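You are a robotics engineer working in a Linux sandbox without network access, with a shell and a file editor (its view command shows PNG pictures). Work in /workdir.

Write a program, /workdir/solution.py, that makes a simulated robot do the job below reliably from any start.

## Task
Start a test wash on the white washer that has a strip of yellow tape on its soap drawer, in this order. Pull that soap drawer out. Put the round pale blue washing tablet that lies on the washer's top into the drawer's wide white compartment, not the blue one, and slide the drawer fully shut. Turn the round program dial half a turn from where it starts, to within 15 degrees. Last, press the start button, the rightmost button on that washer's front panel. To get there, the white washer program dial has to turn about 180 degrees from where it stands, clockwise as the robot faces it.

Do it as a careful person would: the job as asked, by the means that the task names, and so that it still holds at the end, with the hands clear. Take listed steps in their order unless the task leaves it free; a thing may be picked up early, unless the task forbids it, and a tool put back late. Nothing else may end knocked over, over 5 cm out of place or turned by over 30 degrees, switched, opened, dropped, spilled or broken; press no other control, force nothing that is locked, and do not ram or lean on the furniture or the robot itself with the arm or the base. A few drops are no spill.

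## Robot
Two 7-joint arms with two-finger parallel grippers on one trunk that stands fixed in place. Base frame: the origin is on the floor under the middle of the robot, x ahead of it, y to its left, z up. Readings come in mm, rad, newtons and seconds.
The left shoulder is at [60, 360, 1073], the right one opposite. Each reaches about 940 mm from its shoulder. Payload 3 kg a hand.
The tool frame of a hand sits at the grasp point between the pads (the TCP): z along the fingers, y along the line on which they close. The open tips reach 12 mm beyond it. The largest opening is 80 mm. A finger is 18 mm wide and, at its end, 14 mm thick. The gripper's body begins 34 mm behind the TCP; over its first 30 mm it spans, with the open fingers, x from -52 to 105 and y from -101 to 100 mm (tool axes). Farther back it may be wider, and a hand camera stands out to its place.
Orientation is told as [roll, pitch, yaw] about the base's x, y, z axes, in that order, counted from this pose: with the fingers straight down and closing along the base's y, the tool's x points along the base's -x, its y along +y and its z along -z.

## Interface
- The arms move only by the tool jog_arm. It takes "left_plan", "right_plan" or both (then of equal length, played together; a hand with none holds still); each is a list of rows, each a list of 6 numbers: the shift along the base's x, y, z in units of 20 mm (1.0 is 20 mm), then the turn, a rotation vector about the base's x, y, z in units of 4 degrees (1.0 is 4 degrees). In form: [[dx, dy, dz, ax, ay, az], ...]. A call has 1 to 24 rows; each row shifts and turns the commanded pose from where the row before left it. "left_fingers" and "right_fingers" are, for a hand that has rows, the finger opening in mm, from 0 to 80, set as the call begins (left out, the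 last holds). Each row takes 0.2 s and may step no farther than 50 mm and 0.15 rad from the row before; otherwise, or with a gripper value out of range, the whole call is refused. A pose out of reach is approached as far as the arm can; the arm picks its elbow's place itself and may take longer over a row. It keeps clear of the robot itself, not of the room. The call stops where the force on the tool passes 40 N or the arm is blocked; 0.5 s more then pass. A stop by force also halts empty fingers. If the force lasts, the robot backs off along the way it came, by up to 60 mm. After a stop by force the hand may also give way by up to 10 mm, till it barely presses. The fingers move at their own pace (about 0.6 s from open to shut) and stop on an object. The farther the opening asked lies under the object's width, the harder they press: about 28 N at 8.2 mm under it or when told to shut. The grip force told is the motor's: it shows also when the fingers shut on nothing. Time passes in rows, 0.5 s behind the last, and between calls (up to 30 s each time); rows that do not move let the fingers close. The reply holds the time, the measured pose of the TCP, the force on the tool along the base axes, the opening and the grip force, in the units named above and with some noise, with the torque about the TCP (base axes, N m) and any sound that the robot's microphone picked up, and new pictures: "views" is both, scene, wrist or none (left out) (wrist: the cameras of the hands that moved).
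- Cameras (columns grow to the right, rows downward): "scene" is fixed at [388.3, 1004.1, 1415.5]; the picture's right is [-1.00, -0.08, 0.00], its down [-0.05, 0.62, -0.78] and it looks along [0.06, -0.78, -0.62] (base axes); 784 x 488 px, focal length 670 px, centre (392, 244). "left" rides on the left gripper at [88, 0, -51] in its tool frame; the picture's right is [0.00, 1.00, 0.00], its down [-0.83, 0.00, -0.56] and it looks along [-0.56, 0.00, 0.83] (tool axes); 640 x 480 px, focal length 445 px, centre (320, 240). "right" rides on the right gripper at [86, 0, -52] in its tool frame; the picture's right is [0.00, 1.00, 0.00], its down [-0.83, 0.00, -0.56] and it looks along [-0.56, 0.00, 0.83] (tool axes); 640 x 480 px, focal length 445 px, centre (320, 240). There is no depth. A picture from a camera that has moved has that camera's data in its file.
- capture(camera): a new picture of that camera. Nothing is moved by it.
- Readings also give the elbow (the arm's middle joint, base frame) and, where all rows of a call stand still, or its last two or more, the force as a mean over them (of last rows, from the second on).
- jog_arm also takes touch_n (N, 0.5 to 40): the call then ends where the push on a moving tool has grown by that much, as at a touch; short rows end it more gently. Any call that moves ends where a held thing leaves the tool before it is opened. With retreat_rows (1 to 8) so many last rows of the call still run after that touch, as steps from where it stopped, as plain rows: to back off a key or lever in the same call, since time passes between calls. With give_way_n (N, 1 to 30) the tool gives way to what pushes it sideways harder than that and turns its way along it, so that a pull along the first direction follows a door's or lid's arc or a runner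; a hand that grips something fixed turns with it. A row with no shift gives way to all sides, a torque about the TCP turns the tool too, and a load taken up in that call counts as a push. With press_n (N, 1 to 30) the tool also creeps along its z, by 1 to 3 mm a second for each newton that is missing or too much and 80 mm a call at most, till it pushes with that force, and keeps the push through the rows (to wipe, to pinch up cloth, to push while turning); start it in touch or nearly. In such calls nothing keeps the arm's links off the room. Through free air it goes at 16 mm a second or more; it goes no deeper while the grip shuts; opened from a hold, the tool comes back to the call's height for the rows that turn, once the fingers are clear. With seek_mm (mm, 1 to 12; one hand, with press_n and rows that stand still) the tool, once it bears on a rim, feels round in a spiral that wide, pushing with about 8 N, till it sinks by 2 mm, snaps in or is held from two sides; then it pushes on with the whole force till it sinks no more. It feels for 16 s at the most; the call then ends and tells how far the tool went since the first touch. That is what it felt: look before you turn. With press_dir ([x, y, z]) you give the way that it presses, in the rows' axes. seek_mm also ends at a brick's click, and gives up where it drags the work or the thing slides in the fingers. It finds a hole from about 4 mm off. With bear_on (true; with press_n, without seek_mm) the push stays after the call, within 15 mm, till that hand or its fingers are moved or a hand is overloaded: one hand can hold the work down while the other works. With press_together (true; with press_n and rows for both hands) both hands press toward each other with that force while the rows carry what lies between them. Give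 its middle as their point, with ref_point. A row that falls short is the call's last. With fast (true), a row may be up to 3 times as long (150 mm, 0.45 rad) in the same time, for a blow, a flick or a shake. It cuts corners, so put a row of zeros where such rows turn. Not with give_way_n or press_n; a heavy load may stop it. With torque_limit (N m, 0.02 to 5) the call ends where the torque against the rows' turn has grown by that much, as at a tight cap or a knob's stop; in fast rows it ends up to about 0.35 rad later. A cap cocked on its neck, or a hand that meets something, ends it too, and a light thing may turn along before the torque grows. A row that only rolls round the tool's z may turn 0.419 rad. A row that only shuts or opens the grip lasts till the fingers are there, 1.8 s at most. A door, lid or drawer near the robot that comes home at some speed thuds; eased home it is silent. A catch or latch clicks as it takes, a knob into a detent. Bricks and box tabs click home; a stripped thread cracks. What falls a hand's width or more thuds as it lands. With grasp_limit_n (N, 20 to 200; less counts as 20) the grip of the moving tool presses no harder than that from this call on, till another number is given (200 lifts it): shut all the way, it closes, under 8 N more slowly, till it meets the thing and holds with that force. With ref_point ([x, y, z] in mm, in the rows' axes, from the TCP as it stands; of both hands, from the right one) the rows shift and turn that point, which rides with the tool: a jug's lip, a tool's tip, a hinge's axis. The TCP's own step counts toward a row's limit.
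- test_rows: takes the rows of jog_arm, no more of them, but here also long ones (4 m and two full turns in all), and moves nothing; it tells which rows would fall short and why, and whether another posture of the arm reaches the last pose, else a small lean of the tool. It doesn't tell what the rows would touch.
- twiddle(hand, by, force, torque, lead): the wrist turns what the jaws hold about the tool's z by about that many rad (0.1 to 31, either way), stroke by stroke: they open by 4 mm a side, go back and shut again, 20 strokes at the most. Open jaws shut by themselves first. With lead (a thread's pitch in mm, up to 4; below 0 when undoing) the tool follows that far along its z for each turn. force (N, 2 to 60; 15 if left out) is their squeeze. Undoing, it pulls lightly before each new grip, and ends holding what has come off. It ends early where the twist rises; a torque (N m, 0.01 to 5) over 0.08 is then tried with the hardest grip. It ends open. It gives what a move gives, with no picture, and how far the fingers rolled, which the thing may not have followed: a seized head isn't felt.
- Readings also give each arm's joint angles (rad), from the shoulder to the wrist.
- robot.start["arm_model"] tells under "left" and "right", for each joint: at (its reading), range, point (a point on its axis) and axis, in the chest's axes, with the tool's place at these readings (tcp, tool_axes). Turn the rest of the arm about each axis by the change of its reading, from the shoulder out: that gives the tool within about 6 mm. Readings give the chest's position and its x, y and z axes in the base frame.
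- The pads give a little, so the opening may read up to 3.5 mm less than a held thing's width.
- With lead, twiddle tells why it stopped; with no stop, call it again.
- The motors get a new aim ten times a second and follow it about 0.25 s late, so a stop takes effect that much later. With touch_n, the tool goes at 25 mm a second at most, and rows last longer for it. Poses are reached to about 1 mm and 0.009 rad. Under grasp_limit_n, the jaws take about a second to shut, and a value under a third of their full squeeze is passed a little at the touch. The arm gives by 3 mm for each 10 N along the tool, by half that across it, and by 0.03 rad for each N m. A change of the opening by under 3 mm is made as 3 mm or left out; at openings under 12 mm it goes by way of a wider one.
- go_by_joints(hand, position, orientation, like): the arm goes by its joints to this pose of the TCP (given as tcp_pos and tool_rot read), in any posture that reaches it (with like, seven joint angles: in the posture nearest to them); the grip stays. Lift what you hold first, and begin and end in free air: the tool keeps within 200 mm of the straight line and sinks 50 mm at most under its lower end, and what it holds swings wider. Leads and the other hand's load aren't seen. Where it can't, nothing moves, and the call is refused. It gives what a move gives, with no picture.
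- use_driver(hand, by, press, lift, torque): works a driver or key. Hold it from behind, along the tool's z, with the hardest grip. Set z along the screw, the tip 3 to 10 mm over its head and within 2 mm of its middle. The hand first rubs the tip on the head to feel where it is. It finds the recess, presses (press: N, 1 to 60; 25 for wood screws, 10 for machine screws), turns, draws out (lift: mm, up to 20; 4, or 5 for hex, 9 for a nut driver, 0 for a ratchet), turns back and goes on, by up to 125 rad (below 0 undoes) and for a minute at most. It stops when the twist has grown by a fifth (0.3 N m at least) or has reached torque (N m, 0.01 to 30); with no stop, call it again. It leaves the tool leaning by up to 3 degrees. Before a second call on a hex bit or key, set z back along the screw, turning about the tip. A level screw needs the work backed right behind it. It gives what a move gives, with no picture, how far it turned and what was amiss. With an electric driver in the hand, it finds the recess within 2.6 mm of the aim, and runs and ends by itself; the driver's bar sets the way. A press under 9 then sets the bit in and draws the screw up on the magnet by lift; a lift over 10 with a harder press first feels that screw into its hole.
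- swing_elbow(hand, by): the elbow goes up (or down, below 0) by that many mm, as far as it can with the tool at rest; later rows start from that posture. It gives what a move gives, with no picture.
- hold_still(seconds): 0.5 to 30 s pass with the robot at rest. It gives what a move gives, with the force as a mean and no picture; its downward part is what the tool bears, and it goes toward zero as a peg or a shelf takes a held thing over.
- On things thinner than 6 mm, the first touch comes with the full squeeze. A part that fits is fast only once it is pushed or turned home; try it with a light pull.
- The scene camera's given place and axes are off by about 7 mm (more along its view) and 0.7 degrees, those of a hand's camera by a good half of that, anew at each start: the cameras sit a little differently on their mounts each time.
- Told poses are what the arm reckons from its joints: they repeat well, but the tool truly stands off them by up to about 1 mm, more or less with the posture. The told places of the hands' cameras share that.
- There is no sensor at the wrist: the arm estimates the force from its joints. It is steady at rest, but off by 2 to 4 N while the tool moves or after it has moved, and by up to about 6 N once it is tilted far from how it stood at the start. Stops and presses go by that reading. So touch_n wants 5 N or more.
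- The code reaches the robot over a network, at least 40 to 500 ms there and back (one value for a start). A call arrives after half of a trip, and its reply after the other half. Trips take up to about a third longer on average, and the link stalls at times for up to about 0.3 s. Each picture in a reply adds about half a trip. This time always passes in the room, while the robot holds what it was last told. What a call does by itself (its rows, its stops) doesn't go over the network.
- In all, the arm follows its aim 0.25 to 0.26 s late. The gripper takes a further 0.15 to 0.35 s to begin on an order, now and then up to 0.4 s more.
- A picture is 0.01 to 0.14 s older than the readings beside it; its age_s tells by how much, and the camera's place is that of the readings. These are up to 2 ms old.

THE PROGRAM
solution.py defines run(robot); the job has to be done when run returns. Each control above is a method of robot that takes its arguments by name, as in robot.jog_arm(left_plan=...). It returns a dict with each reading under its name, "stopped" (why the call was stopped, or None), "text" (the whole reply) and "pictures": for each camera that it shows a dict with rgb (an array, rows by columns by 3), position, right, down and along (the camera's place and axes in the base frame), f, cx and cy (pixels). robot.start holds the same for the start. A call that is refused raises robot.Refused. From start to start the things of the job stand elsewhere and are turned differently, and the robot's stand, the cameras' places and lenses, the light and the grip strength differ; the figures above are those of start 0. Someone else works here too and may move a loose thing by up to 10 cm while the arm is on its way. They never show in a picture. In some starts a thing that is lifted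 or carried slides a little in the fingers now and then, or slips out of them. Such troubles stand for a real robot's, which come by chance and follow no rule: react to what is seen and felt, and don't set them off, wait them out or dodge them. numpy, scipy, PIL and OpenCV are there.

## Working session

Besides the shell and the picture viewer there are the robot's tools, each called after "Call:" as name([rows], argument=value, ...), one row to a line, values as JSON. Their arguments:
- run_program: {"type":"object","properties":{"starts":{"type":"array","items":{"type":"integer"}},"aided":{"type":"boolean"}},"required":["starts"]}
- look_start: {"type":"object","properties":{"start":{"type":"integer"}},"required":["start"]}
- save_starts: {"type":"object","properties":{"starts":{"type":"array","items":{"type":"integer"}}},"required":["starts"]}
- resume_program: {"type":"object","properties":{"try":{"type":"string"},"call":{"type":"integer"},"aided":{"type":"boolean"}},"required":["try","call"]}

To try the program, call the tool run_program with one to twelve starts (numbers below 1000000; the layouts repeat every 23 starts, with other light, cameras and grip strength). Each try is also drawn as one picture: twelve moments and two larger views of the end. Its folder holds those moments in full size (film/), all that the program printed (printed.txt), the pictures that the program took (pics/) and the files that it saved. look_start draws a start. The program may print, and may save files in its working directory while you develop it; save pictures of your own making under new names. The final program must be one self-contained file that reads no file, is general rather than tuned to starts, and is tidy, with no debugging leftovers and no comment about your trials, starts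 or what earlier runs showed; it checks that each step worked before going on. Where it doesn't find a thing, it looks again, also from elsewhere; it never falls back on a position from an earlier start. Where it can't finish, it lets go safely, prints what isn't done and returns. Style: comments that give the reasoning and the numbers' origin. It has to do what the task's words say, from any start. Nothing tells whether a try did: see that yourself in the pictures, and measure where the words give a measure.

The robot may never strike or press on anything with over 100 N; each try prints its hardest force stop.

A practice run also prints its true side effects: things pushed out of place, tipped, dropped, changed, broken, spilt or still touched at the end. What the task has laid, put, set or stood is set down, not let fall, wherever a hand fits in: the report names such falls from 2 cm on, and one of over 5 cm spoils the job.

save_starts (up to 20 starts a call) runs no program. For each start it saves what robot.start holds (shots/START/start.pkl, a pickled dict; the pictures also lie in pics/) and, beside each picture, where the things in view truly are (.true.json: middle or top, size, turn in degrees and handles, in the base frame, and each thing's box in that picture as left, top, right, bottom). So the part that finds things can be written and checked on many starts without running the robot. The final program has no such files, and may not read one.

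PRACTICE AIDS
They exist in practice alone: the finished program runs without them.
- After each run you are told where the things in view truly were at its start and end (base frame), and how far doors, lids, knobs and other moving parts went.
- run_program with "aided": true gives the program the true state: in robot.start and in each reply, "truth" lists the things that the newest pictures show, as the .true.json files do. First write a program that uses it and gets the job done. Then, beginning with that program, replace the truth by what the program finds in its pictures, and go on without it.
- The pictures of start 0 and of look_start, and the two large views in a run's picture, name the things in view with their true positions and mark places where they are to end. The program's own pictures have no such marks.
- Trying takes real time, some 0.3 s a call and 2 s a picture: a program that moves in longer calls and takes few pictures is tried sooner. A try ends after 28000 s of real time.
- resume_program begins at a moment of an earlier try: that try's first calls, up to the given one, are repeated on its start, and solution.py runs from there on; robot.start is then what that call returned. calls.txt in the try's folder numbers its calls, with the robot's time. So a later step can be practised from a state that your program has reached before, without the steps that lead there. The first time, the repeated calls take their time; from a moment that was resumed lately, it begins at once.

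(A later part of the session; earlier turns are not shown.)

View /tmp/m1.png

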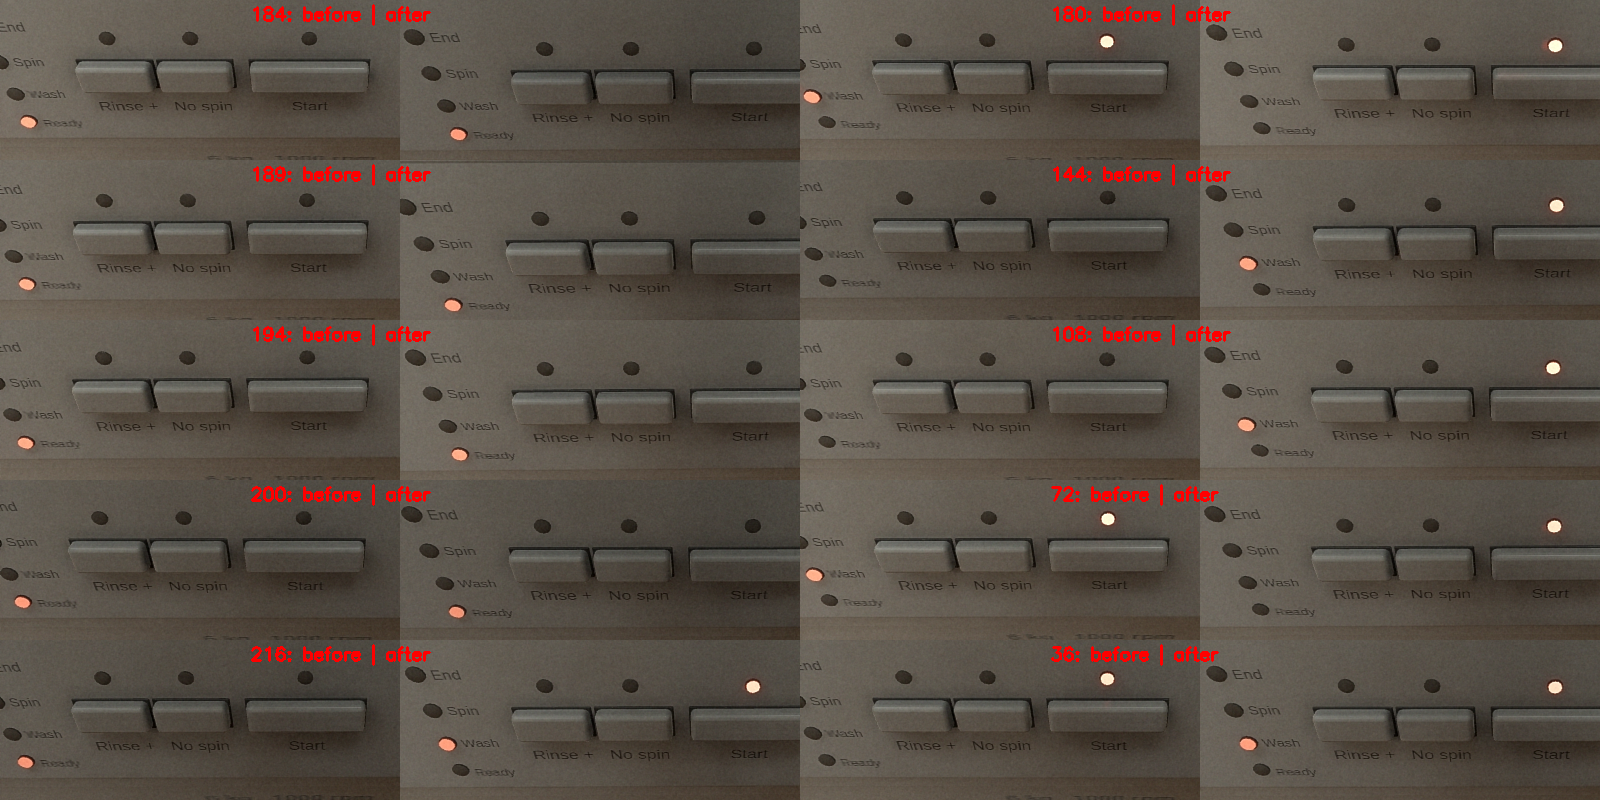

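```bash
cd /workdir; ls; ls dev runs; wc -l src/wash.py; sed -n 1,420p src/wash.py
```

```text
dev
pics
runs
shots
solution.py
src
start0
summ.py
dev:
cal0.npy
calib0.py
calib1.py
calib2.py
debug.py
e1.py
e10.py
e11.py
e12.py
e13.py
e2.py
e3.py
e4.py
e5.py
e6.py
e7.py
e8.py
e9.py
helpers.py
kin.py
log.sh
mont.py
pads.py
rect.py
t1.py
tp.py
tq.py

runs:
002_start1
004_start0
005_start0
006_start0
007_start0
008_start0
009_start0
010_start0
011_start0
012_start0
013_start0
014_start0
015_start0
016_start0
017_start5
018_start5
019_start3
020_start3
021_start5
022_start5
838 src/wash.py
"""Start a test wash on the white washer that has yellow tape on its soap drawer.

The washer is found by the tape and the dark grip recess under it; its make gives the rough places
of its other parts, which the hand cameras then pin down. Every contact is made under a force guard,
and each step is checked by picture, feel or sound before the next one begins. Lengths are in mm.
"""
import warnings

import cv2
import numpy as np
from scipy.optimize import least_squares
from scipy.spatial.transform import Rotation

UP = np.array([0.0, 0.0, 1.0])

# The make of the washer, as measured by camera and by touch. Depth runs from the front panel into
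# the washer, "left" from the middle of the drawer's grip recess, and height from the floor.
TOP_HEIGHT, TOP_DEPTHS, TOP_LEFTS = 848.0, (15.0, 495.0), (-473.0, 114.0)
TAPE_HEIGHT, TAPE_LENGTH = 792.0, 118.0
RECESS_TOP, RECESS_WIDTH, RECESS_SAG = 773.5, 166.5, 24.7   # a circle's segment, flat side up
DRAWER_TRAVEL, FRONT_THICKNESS, FRONT_TOP = 170.0, 35.0, 829.0
WHITE_LEFT, WHITE_WIDTH, WHITE_FLOOR, DRAWER_RIM = 38.0, 108.0, 746.0, 809.0
DIAL_LEFT, DIAL_HEIGHT, DIAL_RING, DIAL_LENGTH, DIAL_WIDTH = -190.0, 777.0, 30.0, 24.0, 52.0
BUTTON_LEFT, BUTTON_HEIGHT, BUTTON_WIDTH, BUTTON_PROUD = -368.0, 772.0, 34.0, 4.0
TABLET_WIDTH, TABLET_THICKNESS = 44.0, 18.0

# The gripper, from the robot's description: the tips reach 12 beyond the TCP, a finger is 18 wide,
# and the body begins 34 behind the TCP.
TIP, HALF_FINGER, BODY = 12.0, 9.0, 34.0
TOUCH_N = 8.0   # the force estimate is off by up to 4 N in motion, so twice that counts as a touch


class Unfinished(Exception):
    """A step could not be done, or its check failed."""


def length(vectors):
    return np.linalg.norm(vectors, axis=-1)


def turn_between(old, new):
    """Rotation vector(s), in base axes, from one set of tool axes to another."""
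    return Rotation.from_matrix(new @ np.swapaxes(old, -1, -2)).as_rotvec()


class Washer:
    """The washer's frame: at the floor under the recess, with axes inward, left and up."""

    def __init__(self, x, y, yaw):
        self.place = np.array([x, y, yaw])
        self.origin = np.array([x, y, 0.0])
        self.axes = Rotation.from_euler("z", yaw).as_matrix()
        self.inward, self.left = self.axes[:, 0], self.axes[:, 1]

    def point(self, depth, left, height):
        return self.origin + np.stack(np.broadcast_arrays(depth, left, height), -1) @ self.axes.T

    def local(self, points):
        return (points - self.origin) @ self.axes

    def tool(self, dip, roll=0.0):
        """Tool axes with the fingers pointing inward, dip degrees down; camera on top at no roll."""
        return self.axes @ Rotation.from_euler("YZ", [90 + dip, 180 + roll], degrees=True).as_matrix()

    def upright(self, lean=0.0):
        """Fingers down, their tips swung inward by lean degrees; camera on the robot's side."""
        return self.tool(90 - lean, 180)


# ----------------------------------------------------------------------------------------- seeing

class Picture:
    """A picture and its camera. The fix is a shift and a turn of the camera in its own axes."""

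    def __init__(self, shot, fix=np.zeros(6)):
        told = np.column_stack([shot["right"], shot["down"], shot["along"]])
        self.position = np.asarray(shot["position"]) + told @ fix[:3]
        self.axes = told @ Rotation.from_rotvec(fix[3:]).as_matrix()
        self.focal, self.centre = shot["f"], np.array([shot["cx"], shot["cy"]])
        self.rgb = np.asarray(shot["rgb"])

    def project(self, points):
        ahead = (points - self.position) @ self.axes
        return self.centre + self.focal * ahead[..., :2] / np.maximum(ahead[..., 2:], 1e-3)

    def on_plane(self, pixels, origin, normal):
        rays = np.insert((pixels - self.centre) / self.focal, 2, 1.0, axis=-1) @ self.axes.T
        return self.position + rays * ((origin - self.position) @ normal / (rays @ normal))[..., None]

    def colours(self, grid):
        """Colours at a grid of points, and which of the points the picture shows."""
        pixels = np.clip(self.project(grid) - 0.5, -9, 9999).astype(np.float32)
        shown = ((pixels >= 0) & (pixels <= np.array(self.rgb.shape[1::-1]) - 1)).all(-1)
        smooth = cv2.GaussianBlur(self.rgb.astype(np.float32), (0, 0), 0.8)
        # The 5 keeps ratios of colours calm in black places.
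        return cv2.remap(smooth, pixels, None, cv2.INTER_LINEAR, borderMode=cv2.BORDER_REPLICATE) + 5, shown


def blobs(mask):
    """The connected parts of a mask, largest first."""
    count, labels, stats, _ = cv2.connectedComponentsWithStats(mask.astype(np.uint8))
    return [labels == 1 + k for k in np.argsort(-stats[1:, cv2.CC_STAT_AREA])[:min(count - 1, 8)]]


def rising_edge(profile):
    """Where a profile steps from dark to light, to a fraction of a pixel."""
    rise = np.clip(np.diff(profile), 0, None)
    near = np.abs(np.arange(len(rise)) - rise.argmax()) <= 2
    return np.average(np.arange(len(rise)) + 1.0, weights=rise ** 2 * near + 1e-9)


def pad_edges(half):
    """Column of the inner edge and row of the upper edge of the black pad in a picture's left half."""
    zone = half[320:, 40:230]   # where an open finger shows
    black, light = np.percentile(zone, [8, 80])
    dark = np.zeros(half.shape, np.uint8)
    dark[320:, 40:230] = zone < black + 0.27 * (light - black)
    for pad in blobs(cv2.morphologyEx(dark, cv2.MORPH_OPEN, np.ones((7, 7), np.uint8)))[:1]:
        x, y, width, height = cv2.boundingRect(pad.astype(np.uint8))
        # A pad shows about 90 px wide and high; more means it runs into something dark behind it.
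        if 65 < width < 112 and 45 < height < 130 and y > 325 and x + width < 225:
            flat = np.flatnonzero(pad[y:y + 3].any(0))
            flat = flat[len(flat) // 4:len(flat) - len(flat) // 4]
            row = int(np.flatnonzero(pad[:, x + width - 1]).mean())
            return (x + width - 7 + rising_edge(half[row - 4:row + 5, x + width - 7:x + width + 7].mean(0)),
                    y + 7 - rising_edge(half[y - 7:y + 7, flat].mean(1)[::-1]))
    return None


def camera_fix(shot, tcp, tool):
    """How far a hand camera sits off its told place, judged by its own wide open fingers."""
    value = cv2.GaussianBlur(np.asarray(shot["rgb"]).max(axis=2).astype(np.float32), (0, 0), 0.8)
    left, right = pad_edges(value[:, :320]), pad_edges(value[:, :319:-1])
    if left is None or right is None:
        return None
    seen = np.array([left[0], 640 - right[0], left[1], right[1]])
    # The crowns of the two pads and their upper edges, in tool axes, from close-ups of the gripper.
    marks = tcp + np.array([[-1, -37.8, 10], [-1, 38.2, 10], [8.5, -45, 11], [8.5, 45, 11]]) @ tool.T
    spread = np.array([3, 3, 5, 0.004, 0.004, 0.004])   # of the mounts, in mm and rad

    def misfit(scaled):
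        pixels = Picture(shot, scaled * spread).project(marks)
        return np.r_[np.r_[pixels[:2, 0], pixels[2:, 1]] - seen, scaled]

    fit = least_squares(misfit, np.zeros(6))
    return fit.x * spread if np.abs(fit.fun).max() < 4 else None


def tape_guesses(picture):
    """Rough washer frames, one for each yellow strip of the tape's length."""
    red, green, blue = np.log(cv2.GaussianBlur(picture.rgb.astype(np.float32), (0, 0), 1) + 5).transpose(2, 0, 1)
    # Log ratios against the picture's white parts take out the light's colour. The tape is 0.54
    # yellower than white and hardly redder; the brown floor is much redder.
    white = blue > np.percentile(blue, 75)
    yellow, reddish = np.minimum(red, green) - blue, red - green
    tape = (yellow - np.median(yellow[white]) > 0.33) & (np.abs(reddish - np.median(reddish[white])) < 0.2)
    for strip in blobs(cv2.morphologyEx(tape.astype(np.uint8), cv2.MORPH_OPEN, np.ones((3, 3), np.uint8))):
        points = picture.on_plane(np.argwhere(strip)[:, ::-1] + 0.5, TAPE_HEIGHT * UP, UP)[:, :2]
        middle = points.mean(0)
        along, across = np.linalg.svd(points - middle, full_matrices=False)[2]
        if 0.6 < np.ptp(points @ along) / TAPE_LENGTH < 1.6:
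            inward = across * np.sign(across @ (middle - picture.position[:2]))
            yield Washer(*middle, np.arctan2(inward[1], inward[0]))


def recess_outline(picture, washer, depth):
    """Pixels on the outline of the dark recess, for a drawer front at about that depth."""
    lefts, heights = np.meshgrid(np.arange(-125, 125, 0.5), RECESS_TOP + np.arange(-55, 30, 0.5))
    grid = washer.point(depth, lefts, heights)
    rgb, shown = picture.colours(grid)
    if shown.mean() < 0.4:
        return None
    grey = rgb.mean(-1)
    dark = shown & (grey < (np.percentile(grey[shown], 3) + np.percentile(grey[shown], 60)) / 2)
    # Seams are narrower than 3 mm. The segment's area is near 2/3 of width times sag, at 4 cells a mm2.
    for blob in blobs(cv2.morphologyEx(dark.astype(np.uint8), cv2.MORPH_OPEN, np.ones((5, 5), np.uint8))):
        if 0.5 < blob.sum() / 4 / (2 / 3 * RECESS_WIDTH * RECESS_SAG) < 1.6:
            inner = cv2.erode(blob.astype(np.uint8), np.ones((3, 3), np.uint8)) > 0
            clear = cv2.erode(shown.astype(np.uint8), np.ones((5, 5), np.uint8)) > 0
            return picture.project(grid[blob & ~inner & clear][::4])
    return None


def recess_misfit(picture, outline, washer, depth):
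    """Distances of outline pixels from the recess's true shape, on a drawer front at that depth."""
    _, left, height = washer.local(picture.on_plane(outline, washer.point(depth, 0, 0), washer.inward)).T
    radius = (RECESS_WIDTH ** 2 / 4 + RECESS_SAG ** 2) / (2 * RECESS_SAG)
    above = height - RECESS_TOP
    return np.maximum(above, np.hypot(left, above + RECESS_SAG - radius) - radius)


def fit_washer(picture, washer):
    """The frame that lays the recess of the shut drawer on the picture, or None if none does."""
    for _ in range(2):   # the second outline is cut from a better placed view
        outline = recess_outline(picture, washer, 0.0)
        if outline is None:
            return None
        fit = least_squares(lambda place: recess_misfit(picture, outline, Washer(*place), 0.0),
                            washer.place, x_scale=[1, 1, 0.01], loss="soft_l1")
        washer = Washer(*fit.x)
    return washer if np.median(np.abs(fit.fun)) < 1.5 else None


def drawer_opening(picture, washer, expected):
    """How far the drawer stands out, by where its recess shows; None if that is not seen."""
    for opening in sorted(np.arange(0, DRAWER_TRAVEL + 1, 10), key=lambda other: abs(other - expected)):
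        outline = recess_outline(picture, washer, -opening)
        if outline is not None:
            fit = least_squares(lambda out: recess_misfit(picture, outline, washer, -out[0]), [opening], loss="soft_l1")
            if np.median(np.abs(fit.fun)) < 1.5:
                return fit.x[0]
    return None


def tablet_in(picture, washer, depths, lefts, floor, least=0.65):
    """Middle of a pale blue disc lying on a white floor within these bounds, or None."""
    # Seen aslant, the blue face and the blue upper half of the side centre at 3/4 of the thickness.
    grid = washer.point(*np.meshgrid(np.arange(*depths), np.arange(*lefts)), floor + 0.75 * TABLET_THICKNESS)
    rgb, shown = picture.colours(grid)
    if not shown.any():
        return None
    lit = shown & (rgb[..., 1] > 0.5 * np.percentile(rgb[..., 1][shown], 80))
    blueness = cv2.GaussianBlur(np.log(rgb[..., 2] / rgb[..., 0]), (0, 0), 1.5)
    blueness -= np.median(blueness[lit])
    # The tablet is 0.12 to 0.19 bluer than the white round it, in any light; halve that.
    for blob in blobs(lit & (blueness > 0.08)):
        _, radius = cv2.minEnclosingCircle(np.argwhere(blob).astype(np.float32))
        if least < blob.sum() / (np.pi * TABLET_WIDTH ** 2 / 4) < 1.8 and radius < 0.8 * TABLET_WIDTH:
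            return grid[blob].mean(0)
    return None


def dark_lines(picture, grid):
    """How much darker than their surroundings thin marks are (0 to 1), on a grid of 0.25 mm cells."""
    grey = picture.colours(grid)[0].mean(-1)
    return 1 - grey / cv2.morphologyEx(grey, cv2.MORPH_CLOSE, np.ones((21, 21), np.uint8))


def find_dial(picture, washer):
    """The dial's place along the panel, by the dark ring at its foot; the knob hides the lower half."""
    lefts, heights = np.meshgrid(DIAL_LEFT + np.arange(-60, 60, 0.25), DIAL_HEIGHT + np.arange(-15, 45, 0.25))
    across, up = np.meshgrid(np.arange(-33, 33.1, 0.25), np.arange(0, 33, 0.25))
    arc = (np.abs(np.hypot(across, up) - DIAL_RING) < 0.6).astype(np.float32)
    match = cv2.matchTemplate(dark_lines(picture, washer.point(0, lefts, heights)), arc / arc.sum(), cv2.TM_CCORR)
    _, darkness, _, (column, _) = cv2.minMaxLoc(match)
    return lefts[0, column] + 33 if darkness > 0.25 else None


def pointer_angle(picture, washer, left):
    """Where the dark bar on the dial's face points: degrees clockwise from straight up, or None."""
    radii, angles = np.meshgrid(np.arange(11, 22, 0.5), np.radians(np.arange(360)))
    grid = washer.point(-DIAL_LENGTH, left - radii * np.sin(angles), DIAL_HEIGHT + radii * np.cos(angles))
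    grey = picture.colours(grid)[0].mean((1, 2))
    # The bar is about 8 degrees wide; compare with the white to both sides of it.
    bar = np.mean([np.roll(grey, k) for k in range(-3, 4)], axis=0)
    darkness = 1 - bar / np.minimum(np.roll(bar, 16), np.roll(bar, -16))
    return float(darkness.argmax()) if darkness.max() > 0.2 else None


def find_start_button(picture, washer):
    """The place along the panel of the rightmost button, by the dark slot at each button's top."""
    lefts, heights = np.meshgrid(BUTTON_LEFT + np.arange(-70, 80, 0.25), BUTTON_HEIGHT + np.arange(-4, 14, 0.25))
    dark = (dark_lines(picture, washer.point(0, lefts, heights)) > 0.25).astype(np.uint8)
    # Only level lines of 12 mm or more stay, which leaves out the lamps and the print.
    slots = [lefts[slot] for slot in blobs(cv2.morphologyEx(dark, cv2.MORPH_OPEN, np.ones((1, 49), np.uint8)))]
    if len(slots) >= 2:
        last = min(slots, key=np.min)
        if abs(np.ptp(last) - BUTTON_WIDTH) < 6:
            return (last.min() + last.max()) / 2
    return None


# --------------------------------------------------------------------------------------- postures

class Arm:
    """The arm's kinematics, for many postures (rows of joint angles) at once."""

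    # Balls that cover the arm: four from the elbow to the wrist, then these in tool axes (last joint,
    # flange, gripper body, camera, cable box, fingers), sized after pictures of the arm.
    TOOL_BALLS = np.array([[0, 0, -207], [0, 0, -130], [0, -70, -65], [0, 70, -65], [90, 0, -66],
                           [-35, 0, -63], [0, -45, 0], [0, 0, 0], [0, 45, 0]])
    RADII = np.array([80, 75, 75, 75, 60, 55, 36, 36, 28, 22, 12, 12, 12])
    LINKS = 6   # the first so many balls are the arm without its hand

    def __init__(self, start, side):
        model, chest = start["arm_model"][side], np.array(start["chest axes"]).T
        self.zero, (self.low, self.high) = np.array(model["at"]), np.array(model["range"]).T
        self.low[3] = 0.45   # the elbow is stretched straight there
        self.axes = np.array(model["axis"]) @ chest.T
        self.points = np.array(model["point"]) @ chest.T + start["chest position"]
        self.tcp = chest @ model["tcp"] + start["chest position"]
        self.tool = Rotation.from_matrix(chest @ np.array(model["tool_axes"]).T).as_matrix()

    def forward(self, postures):
        """TCPs, tool axes, and a point on and the direction of each joint's axis."""
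        turned, moved = np.tile(np.eye(3), (len(postures), 1, 1)), np.zeros((len(postures), 3))
        points, axes = [], []
        for axis, point, angles in zip(self.axes, self.points, (postures - self.zero).T):
            points.append(turned @ point + moved)
            axes.append(turned @ axis)
            turned = turned @ Rotation.from_rotvec(np.outer(angles, axis)).as_matrix()
            moved = points[-1] - turned @ point
        return turned @ self.tcp + moved, turned @ self.tool, np.stack(points, 1), np.stack(axes, 1)

    def inverse(self, postures, point, tool, rounds):
        """Damped least squares from each posture; also tells which ones got there."""
        for _ in range(rounds):
            tcps, tools, points, axes = self.forward(postures)
            error = np.hstack([(point - tcps) / 300, turn_between(tools, tool)])   # 300 mm weigh as 1 rad
            slopes = np.concatenate([np.cross(axes, tcps[:, None] - points) / 300, axes], -1)
            normal = np.swapaxes(slopes, 1, 2) @ slopes + 1e-3 * np.eye(6)
            change = (slopes @ np.linalg.solve(normal, error[..., None]))[..., 0]
            change *= 0.4 / np.maximum(np.abs(change).max(1, keepdims=True), 0.4)
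            postures = np.clip(postures + change, self.low, self.high)
        return postures, length(error) < 0.005

    def balls(self, postures):
        tcps, tools, points, _ = self.forward(postures)
        forearm = points[:, 3:4] + np.linspace(0, 1, 4)[:, None] * (points[:, 4:5] - points[:, 3:4])
        return np.hstack([forearm, tcps[:, None] + self.TOOL_BALLS @ np.swapaxes(tools, 1, 2)])


def box_distance(points, low, high):
    return length(np.maximum(np.maximum(low - points, points - high), 0))


class Room:
    """What the arms have to keep off: the washer and its neighbour, and the robot's own stand."""

    def __init__(self, washer, opening, arms):
        self.washer, self.shoulders = washer, [arm.points[0] for arm in arms]
        far = np.inf
        self.boxes = [
            ((0, -far, 0), (far, far, TOP_HEIGHT + TABLET_THICKNESS)),
            ((-60, -far, 0), (0, far, 700)),                       # the door
            ((-35, 380, 0), (0, far, TOP_HEIGHT)),                 # the machine next to it
            ((-DIAL_LENGTH, DIAL_LEFT - 26, 750), (0, DIAL_LEFT + 26, 804)),
            ((-opening, -105, 740), (0, 105, FRONT_TOP))]

    def clearance(self, balls):
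        """Free space round each ball of an arm."""
        local = self.washer.local(balls)
        gaps = [box_distance(local, low, high) for low, high in self.boxes]
        gaps.append(box_distance(balls, (-210, -500, 0), (150, 500, 740)))   # the table under the arms
        # Each arm's first link is a column of 75 mm radius under its shoulder.
        gaps += [box_distance(balls, shoulder * (1, 1, 0), shoulder) - 75 for shoulder in self.shoulders]
        return np.min(gaps, axis=0) - Arm.RADII


def best_postures(arm, now, poses, room):
    """Postures for the first pose from which the arm can follow the others, as (merit, posture)."""
    seeds = np.vstack([now, np.random.default_rng(0).uniform(arm.low, arm.high, (300, 7))])
    postures, reached = arm.inverse(seeds, *poses[0], 50)
    first = postures = postures[reached]
    if not len(first):
        return []
    ease = np.ones(len(first))
    for (old_point, old_tool), (point, tool) in zip(poses[:1] + poses, poses):
        turn = turn_between(old_tool, tool)
        for part in np.linspace(0, 1, 2 + int(max(length(point - old_point) / 60, length(turn) / 0.5)))[1:]:
            postures, reached = arm.inverse(postures, old_point + part * (point - old_point),
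                                            Rotation.from_rotvec(part * turn).as_matrix() @ old_tool, 6)
            # 0.3 rad from each joint's end and 60 mm round the links count as fully at ease.
            joints = np.minimum(postures - arm.low, arm.high - postures).min(1) / 0.3
            links = room.clearance(arm.balls(postures))[:, :Arm.LINKS].min(1) / 60
            ease = np.minimum(ease, np.where(reached, np.minimum(joints, links), -1))
    elbows = arm.balls(first)[:, 0, 2]
    merits = ease + elbows / 2000 - 0.2 * length(first - now)   # a high elbow and a short way count too
    chosen = []
    for k in np.argsort(-merits):
        if ease[k] > 0.1 and len(chosen) < 3 and all(length(first[k] - other) > 0.8 for _, other in chosen):
            chosen.append((merits[k], first[k]))
    return chosen


def free_route(arm, now, goal, room, other_balls):
    """Postures along the bow through joint space that keeps best clear of everything, or None."""
    bends = np.random.default_rng(0).normal(size=(300, 7)) * np.linspace(0, 1.2, 300)[:, None]
    parts = np.linspace(0, 1, 25)[:, None]
    routes = now + parts * (goal - now) + 4 * parts * (1 - parts) * bends[:, None]
    routes = np.clip(routes, np.minimum(arm.low + 0.1, np.minimum(now, goal)),
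                     np.maximum(arm.high - 0.1, np.maximum(now, goal)))
    balls = arm.balls(routes.reshape(-1, 7))
    to_other = (length(balls[:, :, None] - other_balls) - Arm.RADII).min(-1) - Arm.RADII
    gaps = np.minimum(room.clearance(balls), to_other).min(1).reshape(len(routes), -1)
    # Up to 70 mm, more room is worth a longer way; under 10 mm is within the models' errors.
    costs = (np.clip(70 - gaps, 0, None) ** 2).mean(1) / 200 + length(bends) + 1e3 * (gaps.min(1) < 10)
    best = costs.argmin()
    if gaps[best].min() < 10:
        return None
    legs = int(np.abs(np.diff(routes[best], axis=0)).max(1).sum() / 0.7) + 1   # of at most 0.7 rad
    return routes[best, np.linspace(0, 24, legs + 1).round().astype(int)[1:]]


# ----------------------------------------------------------------------------------------- moving

FINGERS_DOWN = np.diag([-1.0, 1.0, -1.0])   # the tool axes from which roll, pitch and yaw count


def plan_row(shift, turn):
    """A row of jog_arm: a shift in units of 20 mm and a turn in units of 4 degrees."""
    return np.r_[np.asarray(shift) / 20, np.degrees(turn) / 4].tolist()


class Hand:
    """One arm with its gripper and camera."""

    def __init__(self, robot, side):
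        self.robot, self.side = robot, side
        self.arm = Arm(robot.start, side)
        self.fixes = []
        self.read(robot.start)

    def read(self, reply):
        self.point = np.array(reply[f"{self.side}_tcp_pos"])
        self.tool = Rotation.from_euler("xyz", reply[f"{self.side}_tool_rot"]).as_matrix() @ FINGERS_DOWN
        self.posture = np.array(reply[f"{self.side}_joint angles"])
        self.gap = reply[f"{self.side}_finger_gap"]
        self.stopped = reply["stopped"]
        self.clicked = any("heard" in line and "click" in line for line in reply["text"].splitlines())
```

```bash
cd /workdir; sed -n 420,860p src/wash.py; cat dev/debug.py; cat dev/log.sh
```

```text
        self.clicked = any("heard" in line and "click" in line for line in reply["text"].splitlines())

    def look(self, shot=None):
        """A picture from this hand's camera, with the camera's place put right."""
        shot = shot or self.robot.capture(camera=self.side)["pictures"][self.side]
        fix = camera_fix(shot, self.point, self.tool) if self.gap > 79 else None
        if fix is not None:
            self.fixes.append(fix)
        return Picture(shot, np.median(self.fixes or [np.zeros(6)], axis=0))

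    def jog(self, shift=(0, 0, 0), turn=(0, 0, 0), speed=120, fingers=None, wait=0.0, **options):
        """Shift (at speed mm/s) and turn the tool, then wait. False where the arm was stopped."""
        count = int(max(length(shift) / (0.2 * speed), length(turn) / 0.12)) + 1   # a row takes 0.2 s
        rows = [plan_row(np.divide(shift, count), np.divide(turn, count))] * count + [[0] * 6] * round(wait / 0.2)
        if fingers is not None:
            options[f"{self.side}_fingers"] = fingers
        for first in range(0, len(rows), 24):
            self.read(self.robot.jog_arm(**{f"{self.side}_plan": rows[first:first + 24]}, **options))
            if self.stopped:
                return False
        return True

    def move(self, point, tool=None, **options):
        """Go straight to a pose. False where the arm was stopped or fell short of it."""
        turn = turn_between(self.tool, self.tool if tool is None else tool)
        return self.jog(point - self.point, turn, **options) and length(point - self.point) < 10

    def go(self, point, tool=None, exact=False, **options):
        """A move through free air, which has to succeed. An exact one takes up the last millimetre."""
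        if not self.move(point, tool, **options):
            raise Unfinished(f"the {self.side} arm did not get through ({self.stopped or 'out of reach'})")
        if exact and length(point - self.point) > 0.5:
            self.move(point, tool)

    def feel(self, point, speed=10):
        """Creep toward a point; True where the tool touched something on the way."""
        return not self.jog(point - self.point, speed=speed, touch_n=TOUCH_N)

    def grip(self, opening):
        self.jog(fingers=opening, wait=1.0)   # up to 0.75 s to begin, 0.6 s to travel, 0.5 s of it after the rows

    def can_follow(self, poses):
        starts = [(self.point, self.tool)] + poses
        rows = [plan_row(point - old_point, turn_between(old_tool, tool))
                for (old_point, old_tool), (point, tool) in zip(starts, poses)]
        return "fall short" not in self.robot.test_rows(**{f"{self.side}_plan": rows})["text"]

    def travel(self, route):
        """Go through these postures by the joints. False where the robot refuses one."""
        for posture, point, tool in zip(route, *self.arm.forward(route)[:2]):
            with warnings.catch_warnings():
                warnings.simplefilter("ignore")   # a level tool has many equal sets of angles
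                angles = Rotation.from_matrix(tool @ FINGERS_DOWN).as_euler("xyz")
            try:
                self.read(self.robot.go_by_joints(hand=self.side, position=point.tolist(),
                                                  orientation=angles.tolist(), like=posture.tolist()))
            except self.robot.Refused:
                return False
            if self.stopped:
                raise Unfinished(f"the {self.side} arm was stopped on its way ({self.stopped})")
        return True


# ---------------------------------------------------------------------------------------- the job

class Job:
    def __init__(self, robot):
        self.robot = robot
        self.hands = [Hand(robot, "left"), Hand(robot, "right")]
        self.hand = None        # the one at work; the other one rests
        self.washer = None
        self.opening = 0.0      # of the drawer

    # Bringing a hand to its work

    def other(self, hand):
        return self.hands[1 - self.hands.index(hand)]

    def room(self):
        return Room(self.washer, self.opening, [hand.arm for hand in self.hands])

    def take_posture(self, hand, posture):
        other = self.other(hand)
        route = free_route(hand.arm, hand.posture, posture, self.room(), other.arm.balls(other.posture[None])[0])
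        return route is not None and hand.travel(route)

    def rest(self, hand):
        """Take a hand to the front of its own shoulder, well above the washer."""
        point = hand.arm.points[0] * (1, 1.25, 1) + (280, 0, 50)
        if length(hand.point - point) > 30:
            choices = best_postures(hand.arm, hand.posture, [(point, FINGERS_DOWN)], self.room())
            if not any(self.take_posture(hand, posture) for _, posture in choices):
                raise Unfinished(f"the {hand.side} arm found no way to its rest")

    def bring_hand(self, poses):
        """Take the hand that best follows all these poses to the first of them, and return it."""
        choices = [(merit + 0.3 * (hand is self.hand), hand, posture)   # a change of hands has to be worth it
                   for hand in self.hands
                   for merit, posture in best_postures(hand.arm, hand.posture, poses, self.room())]
        for _, hand, posture in sorted(choices, key=lambda choice: -choice[0]):
            self.rest(self.other(hand))
            self.hand = hand
            if self.take_posture(hand, posture) and hand.can_follow(poses):
                hand.go(*poses[0])
                return hand
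        raise Unfinished("neither arm reaches the place")

    # Finding the washer

    def views_of_the_room(self):
        yield from [hand.look(self.robot.start["pictures"][hand.side]) for hand in self.hands]
        # From high up, with the fingers tipped forward, a camera sees the fronts of machines.
        for hand in self.hands:
            home = hand.arm.points[0] + (300, 0, 60)
            for yaw in (0, 45, 0, -45):
                if hand.move(home, Rotation.from_euler("ZY", [yaw, -15], degrees=True).as_matrix() @ FINGERS_DOWN):
                    yield hand.look()

    def find_washer(self):
        for picture in self.views_of_the_room():
            for guess in tape_guesses(picture):
                self.washer = fit_washer(picture, guess)
                # A true recess lies right under the tape: within 20 mm and 0.15 rad of the guess.
                if self.washer and (np.abs(self.washer.place - guess.place) < (20, 20, 0.15)).all():
                    return
        raise Unfinished("no drawer with yellow tape is in sight")

    # The drawer

    def open_drawer(self):
        self.draw_by_recess()
        self.draw_to_stop()

    def draw_by_recess(self):
        """The recess has no lip, so shut fingers press on its floor and draw the drawer by friction."""
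        dip, pull = 5, 80   # a slight dip keeps the wrist off the robot's table; 80 leaves room for draw_to_stop
        height = RECESS_TOP - 11.5   # the 18 mm fingers have 3 mm of play above and below
        washer = self.washer
        hand = self.bring_hand([(washer.point(depth, 0, height + rise), washer.tool(dip))
                                for depth, rise in ((-75, 40), (-75, 0), (0, 0), (-pull - 30, 0))])
        hand.go(washer.point(-75, 0, height), fingers=80)
        for sideways in (0, 25, -25):
            hand.go(washer.point(-75, sideways, height))
            self.washer = fit_washer(hand.look(), washer) or washer
            if self.washer is not washer:
                break
        else:
            raise Unfinished("the drawer's recess is not seen from nearby")
        washer = self.washer

        for lift in (0, -2, 2, 0):
            front = -self.opening
            hand.go(washer.point(front - 22, 0, height + lift), washer.tool(dip), exact=True, fingers=0, wait=0.6)
            # With the TCP 3 mm inside, the tips stand about halfway into the 27 mm deep recess.
            if not hand.feel(hand.point + 25 * washer.inward) and hand.feel(hand.point - 8 * UP, speed=3):
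                hand.jog(-1.5 * UP)   # at 6.7 N/mm, 10 N more than the touch left; the drawer runs with 2 N
                hand.jog(-(pull - self.opening) * washer.inward, speed=40)
                hand.jog(3.5 * UP)
            hand.go(washer.point(washer.local(hand.point)[0] - 30, 0, washer.local(hand.point)[2]), speed=50)
            opening = drawer_opening(hand.look(), washer, pull)
            if opening is None:
                raise Unfinished("the drawer's front is not seen after the pull")
            self.opening = max(opening, 0.0)
            if self.opening > pull - 12:
                hand.go(hand.point + 110 * UP)
                return
        raise Unfinished("the fingers got no hold in the drawer's recess")

    def draw_to_stop(self):
        """Hook upright fingers behind the drawer's front and draw it out until its stop is felt."""
        washer = self.washer
        gap_middle = (FRONT_THICKNESS - self.opening) / 2
        height = DRAWER_RIM + 6 + TIP   # the tips pass over the rim and catch 14 mm of the front
        at_stop = FRONT_THICKNESS + HALF_FINGER - DRAWER_TRAVEL
        hand = self.bring_hand([(washer.point(depth, WHITE_LEFT, height + rise), washer.upright())
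                                for depth, rise in ((gap_middle, 100), (gap_middle, 0), (at_stop, 0), (at_stop, 100))])
        hand.go(washer.point(gap_middle, WHITE_LEFT, height + 45), fingers=0, wait=0.6)
        if hand.feel(washer.point(gap_middle, WHITE_LEFT, height), speed=25):
            raise Unfinished("the fingers do not get behind the drawer's front")
        felt = (hand.feel(washer.point(at_stop + 10, WHITE_LEFT, height), speed=25)
                or hand.feel(washer.point(at_stop - 10, WHITE_LEFT, height), speed=5))
        self.opening = DRAWER_TRAVEL + at_stop - washer.local(hand.point)[0]
        hand.go(washer.point(washer.local(hand.point)[0] + 8, WHITE_LEFT, height), speed=40)
        hand.go(hand.point + 100 * UP)
        if not felt or self.opening < DRAWER_TRAVEL - 8:
            raise Unfinished("the drawer did not come out to its stop")

    def shut_drawer(self):
        washer = self.washer
        # Push beside the tape, so high that the gripper's body passes over the washer's top.
        left, height = 80, TOP_HEIGHT + 6 - BODY
        ahead = HALF_FINGER
        outside = -self.opening - ahead - 20
        hand = self.bring_hand([(washer.point(depth, left, height + rise), washer.upright())
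                                for depth, rise in ((outside, 80), (outside, 0), (-ahead, 0), (-60, 110))])
        hand.go(washer.point(outside, left, height + 45), fingers=0, wait=0.6)
        if hand.feel(washer.point(outside, left, height), speed=25):
            raise Unfinished("the fingers do not get in front of the drawer")
        for _ in range(3):   # a touch short of home may be just the drawer's own drag, so push again
            if not hand.feel(washer.point(-ahead - 10, left, height), speed=25):
                hand.feel(washer.point(-ahead + 8, left, height), speed=4)
            self.opening = -ahead - washer.local(hand.point)[0]
            if hand.stopped and self.opening < 4:
                break
        else:
            raise Unfinished(f"the drawer sticks {self.opening:.0f} mm short of shut")
        self.opening = 0.0
        hand.go(washer.point(-60, left, height), speed=60)
        hand.go(hand.point + 110 * UP)

    # The tablet

    LEAN = -6          # the hand leans toward the washer, so that its camera clears the drawer's front
    DROP_DEPTH = -75   # here the cable box clears the washer, and the tablet the compartment's front wall
    GRASP_HEIGHT = TOP_HEIGHT + TABLET_THICKNESS   # the pads hold the upper 12 mm, to reach deep with it

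    def tablet_on_top(self, picture):
        seen = tablet_in(picture, self.washer, TOP_DEPTHS, TOP_LEFTS, TOP_HEIGHT)
        return None if seen is None else np.r_[seen[:2], self.GRASP_HEIGHT]

    def tablet_in_drawer(self):
        """Look into the white compartment from above. Walls may hide a part of the tablet there."""
        washer = self.washer
        for depth in (self.DROP_DEPTH, self.DROP_DEPTH + 50):
            self.hand.go(washer.point(depth, WHITE_LEFT, TOP_HEIGHT + 70), fingers=80, wait=0.6)
            if tablet_in(self.hand.look(), washer, (FRONT_THICKNESS - self.opening, 40),
                         (WHITE_LEFT - WHITE_WIDTH / 2, WHITE_LEFT + WHITE_WIDTH / 2), WHITE_FLOOR, 0.3) is not None:
                return True
        return False

    def views_of_the_top(self):
        yield Picture(self.robot.capture(camera="scene")["pictures"]["scene"])
        yield self.hand.look()
        # From 230 mm up, a camera covers the top's first 400 mm, over a width of 300 mm or more.
        for left in (-180, 0, -360):
            try:
                hand = self.bring_hand([(self.washer.point(0, left, TOP_HEIGHT + 230), self.washer.upright(10))])
            except Unfinished:
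                continue
            hand.grip(80)
            yield hand.look()

    def find_tablet(self):
        for picture in self.views_of_the_top():
            spot = self.tablet_on_top(picture)
            if spot is not None:
                return spot
        raise Unfinished("the tablet is not seen on the washer's top")

    def holds_tablet(self):
        return TABLET_WIDTH - 5 < self.hand.gap < TABLET_WIDTH + 2   # the pads give by up to 3.5 mm

    def pick_tablet(self):
        """Grasp the tablet. It may be moved meanwhile, so it is looked for anew on the way down."""
        washer, spot = self.washer, self.find_tablet()
        tool, drop = washer.upright(self.LEAN), washer.point(self.DROP_DEPTH, WHITE_LEFT, self.GRASP_HEIGHT)
        hand = self.bring_hand([(point, tool) for point in (spot + 150 * UP, spot, drop, drop - 85 * UP)])
        hand.grip(80)
        rises = [150, 70, 28]   # at the last, the tips are still 16 mm above the tablet
        for _ in range(10):
            seen = self.tablet_on_top(hand.look())
            if seen is None:
                hand.go(hand.point + (self.GRASP_HEIGHT + 150 - hand.point[2]) * UP)
                return False
            centred, spot = length((seen - hand.point)[:2]) < (3 if len(rises) == 1 else 15), seen
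            if centred and len(rises) == 1:
                break
            rises = rises[1:] if centred else rises
            if not hand.move(spot + rises[0] * UP, tool):
                return False
        else:
            return False
        if not hand.feel(spot, speed=25):
            hand.grip(0)
            if self.holds_tablet():
                return True
            hand.grip(80)
        hand.go(hand.point + 150 * UP)
        return False

    def carry_tablet(self):
        """Set the held tablet into the white compartment. False where it is lost on the way."""
        hand, washer = self.hand, self.washer
        # Go low over the top and then along the drawer's line: if the tablet slips, it falls little
        # and stays on the top or in the right compartment.
        height = self.GRASP_HEIGHT + 15
        for point in (hand.point + 15 * UP, washer.point(60, WHITE_LEFT, height),
                      washer.point(self.DROP_DEPTH, WHITE_LEFT, height)):
            arrived = hand.move(point)
            if not self.holds_tablet():
                return False
            if not arrived:
                raise Unfinished("the arm does not get through with the tablet")
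        # The gripper's body is wider than the drawer: it stops just over the rim, its lean included.
        lowest = DRAWER_RIM - BODY + 6
        for sideways in (0, 4, -4):   # the fingers have 5 mm to each wall
            hand.move(washer.point(self.DROP_DEPTH, WHITE_LEFT + sideways, DRAWER_RIM + 30))
            if self.holds_tablet():
                hand.feel(washer.point(self.DROP_DEPTH, WHITE_LEFT + sideways, lowest), speed=20)
            if not self.holds_tablet():
                return False
            if hand.point[2] < lowest + 4:
                hand.grip(TABLET_WIDTH + 7)   # just enough to free it; wider would meet the walls
                return True
        raise Unfinished("the hand does not get down into the white compartment")

    def load_tablet(self):
        for _ in range(6):
            if not self.pick_tablet():
                continue
            if not self.carry_tablet():
                print("The tablet slipped out of the fingers.")
            self.hand.go(self.hand.point + (TOP_HEIGHT + 70 - self.hand.point[2]) * UP, speed=60)
            if self.tablet_in_drawer():
                return
        raise Unfinished("the tablet could not be picked up and carried")

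    # The panel

    def turn_dial(self):
        washer = self.washer
        # The tips wait 12 mm before the knob, and hold it 6 mm off the panel.
        waiting, holding = -DIAL_LENGTH - TIP - 12, -TIP - 6
        hand = self.bring_hand([(washer.point(waiting - 10, DIAL_LEFT, DIAL_HEIGHT + 60), washer.tool(10))] +
                               [(washer.point(depth, DIAL_LEFT, DIAL_HEIGHT), washer.tool(0, roll)) for depth, roll in
                                ((waiting, 0), (waiting, -90), (holding, 0), (holding, 90), (waiting, 90))])
        hand.grip(80)
        for sideways in (0, 15, -15):
            hand.go(washer.point(waiting, DIAL_LEFT + sideways, DIAL_HEIGHT), washer.tool(0), speed=60)
            picture = hand.look()
            left = find_dial(picture, washer)
            first = None if left is None else pointer_angle(picture, washer, left)
            if first is not None:
                break
        else:
            raise Unfinished("the dial and its pointer are not seen")

        before, missing = washer.point(waiting, left, DIAL_HEIGHT), 180.0
        for _ in range(4):
            # A roll about the inward axis is clockwise to the robot. The wrist starts half of it back.
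            hand.go(before, washer.tool(0, -missing / 2), exact=True)
            if hand.feel(washer.point(holding, left, DIAL_HEIGHT), speed=20):
                hand.jog(-3 * washer.inward)
            hand.grip(0)
            if abs(hand.gap - DIAL_WIDTH) < 8:
                hand.jog(turn=np.radians(missing) * washer.inward, wait=0.2)
            hand.grip(80)
            hand.go(before, speed=60)
            hand.go(before, washer.tool(0))
            angle = pointer_angle(hand.look(), washer, left)
            if angle is None:
                raise Unfinished("the dial's pointer is not seen after the turn")
            missing = 180 - ((angle - first + 60) % 360 - 60)
            if abs(missing) < 10:   # 15 degrees are allowed; the picture is good to about 4
                return
        raise Unfinished(f"the dial stands {abs(missing):.0f} degrees off half a turn")

    def press_start(self):
        washer = self.washer
        waiting, touching = -DIAL_LENGTH - TIP - 12, -BUTTON_PROUD - TIP
        hand = self.bring_hand([(washer.point(depth, BUTTON_LEFT, BUTTON_HEIGHT + rise), washer.tool(0))
                                for depth, rise in ((waiting - 10, 30), (waiting, 0), (touching, 0))])
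        hand.grip(0)
        for sideways in (0, 20, -20):
            hand.go(washer.point(waiting, BUTTON_LEFT + sideways, BUTTON_HEIGHT), speed=60)
            left = find_start_button(hand.look(), washer)
            if left is not None:
                break
        else:
            raise Unfinished("the row of buttons is not seen")
        # The button clicks at about 5 N. It is pressed once more, and harder, only if it stayed silent.
        for force in (10, 16):
            hand.go(washer.point(touching - 10, left, BUTTON_HEIGHT), washer.tool(0), exact=True, speed=40)
            hand.jog(19 * washer.inward, speed=4, touch_n=force)
            clicked = hand.clicked
            hand.jog(2.5 * washer.inward)
            hand.look()
            hand.go(washer.point(waiting, left, BUTTON_HEIGHT), speed=60)
            hand.look()
            self.robot.hold_still(seconds=5); hand.look()
            if clicked or hand.clicked:
                return
        raise Unfinished("the start button did not click")

    # The end

    def withdraw(self):
        """Leave nothing in the fingers and take the hand away from the washer."""
        hand = self.hand
        if hand is None:
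            return
        upright = hand.tool[2, 2] < -0.7
        if upright and self.holds_tablet():
            hand.move(hand.point + (self.GRASP_HEIGHT + 15 - hand.point[2]) * UP, speed=40)
            hand.move(self.washer.point(80, WHITE_LEFT, self.GRASP_HEIGHT + 15), speed=60)
            hand.feel(hand.point - 15 * UP)
        if hand.gap > 10:
            hand.grip(80)
        if not upright:
            hand.move(hand.point - 20 * hand.tool[:, 2], speed=40)
        hand.move(hand.point + 80 * UP, speed=60)


def run(robot):
    job = Job(robot)
    steps = [("find the washer", job.find_washer), ("pull the drawer out", job.open_drawer),
             ("put the tablet in", job.load_tablet), ("shut the drawer", job.shut_drawer),
             ("turn the dial", job.turn_dial), ("press start", job.press_start)]
    for number, (name, step) in enumerate(steps):
        try:
            step()
        except (Unfinished, robot.Refused) as trouble:
            print(f"Stopped: {trouble}. Not done: {', '.join(left for left, _ in steps[number:])}.")
            break
        print(f"Done: {name}.")
    try:
        job.withdraw()
    except robot.Refused as trouble:
        print(f"The hand could not be taken away: {trouble}.")


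# ---- DEBUG LAYER
import time as _time
np.set_printoptions(precision=1,suppress=True,linewidth=200)
_job=[None]
def _loc(p):
    w=_job[0].washer if _job[0] else None
    return w.local(p) if w else p
_read=Hand.read
def read(self,reply):
    _read(self,reply); s=self.side
    extra=[x[:160] for x in reply['text'].split('\n') if not x.startswith(('left_','right_','clock','chest','left joints allow','right joints allow')) and x.strip()]
    import inspect
    fn=[f.function for f in inspect.stack(0)[1:6] if f.function not in('jog','read','<genexpr>','run')][:3]
    print(f"{reply['clock']:6.1f} {s[0]} {'<'.join(fn):38s}",_loc(self.point),'F',np.array(reply[s+'_wrist_force']),'g',self.gap,'q',np.array2string(self.posture,precision=2),*extra)
Hand.read=read
def _wrap(name,fmt=lambda r:r):
    f=globals()[name]
    def g(*a,**k):
        r=f(*a,**k); print('       >',name,None if r is None else fmt(r)); return r
    globals()[name]=g
_wrap('fit_washer',lambda w:np.array2string(w.place*[1,1,57.3],precision=2)); _wrap('camera_fix',lambda f:f*[1,1,1,57,57,57])
for _n in ('drawer_opening','tablet_in','find_dial','pointer_angle','find_start_button'): _wrap(_n)
_wrap('best_postures',lambda c:[(round(float(m),2),np.array2string(q,precision=2)) for m,q in c])
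_wrap('free_route',lambda r:(len(r),np.array2string(r[-1],precision=2)))
_cf=Hand.can_follow
def can_follow(self,poses):
    r=_cf(self,poses)
    if not r:
        starts = [(self.point, self.tool)] + poses
        rows = [plan_row(point - old_point, turn_between(old_tool, tool)) for (old_point, old_tool), (point, tool) in zip(starts, poses)]
        print('       > CANNOT',self.robot.test_rows(**{f"{self.side}_plan": rows})["text"][:400])
    return r
Hand.can_follow=can_follow
_init=Job.__init__
def init(self,robot):
    _job[0]=None; _init(self,robot); _job[0]=self
Job.__init__=init
#!/bin/bash
# usage: log.sh run  -> compact log
cut -c1-230 /workdir/runs/$1*/printed.txt | sed 's/  */ /g; s/move<go<//; s/travel<take_posture/trav/; s/<<module>//; s/<_run_code//; s/the force on the tool changed.*/TOUCH/; s/<open_drawer//; s/<load_tablet//'
```

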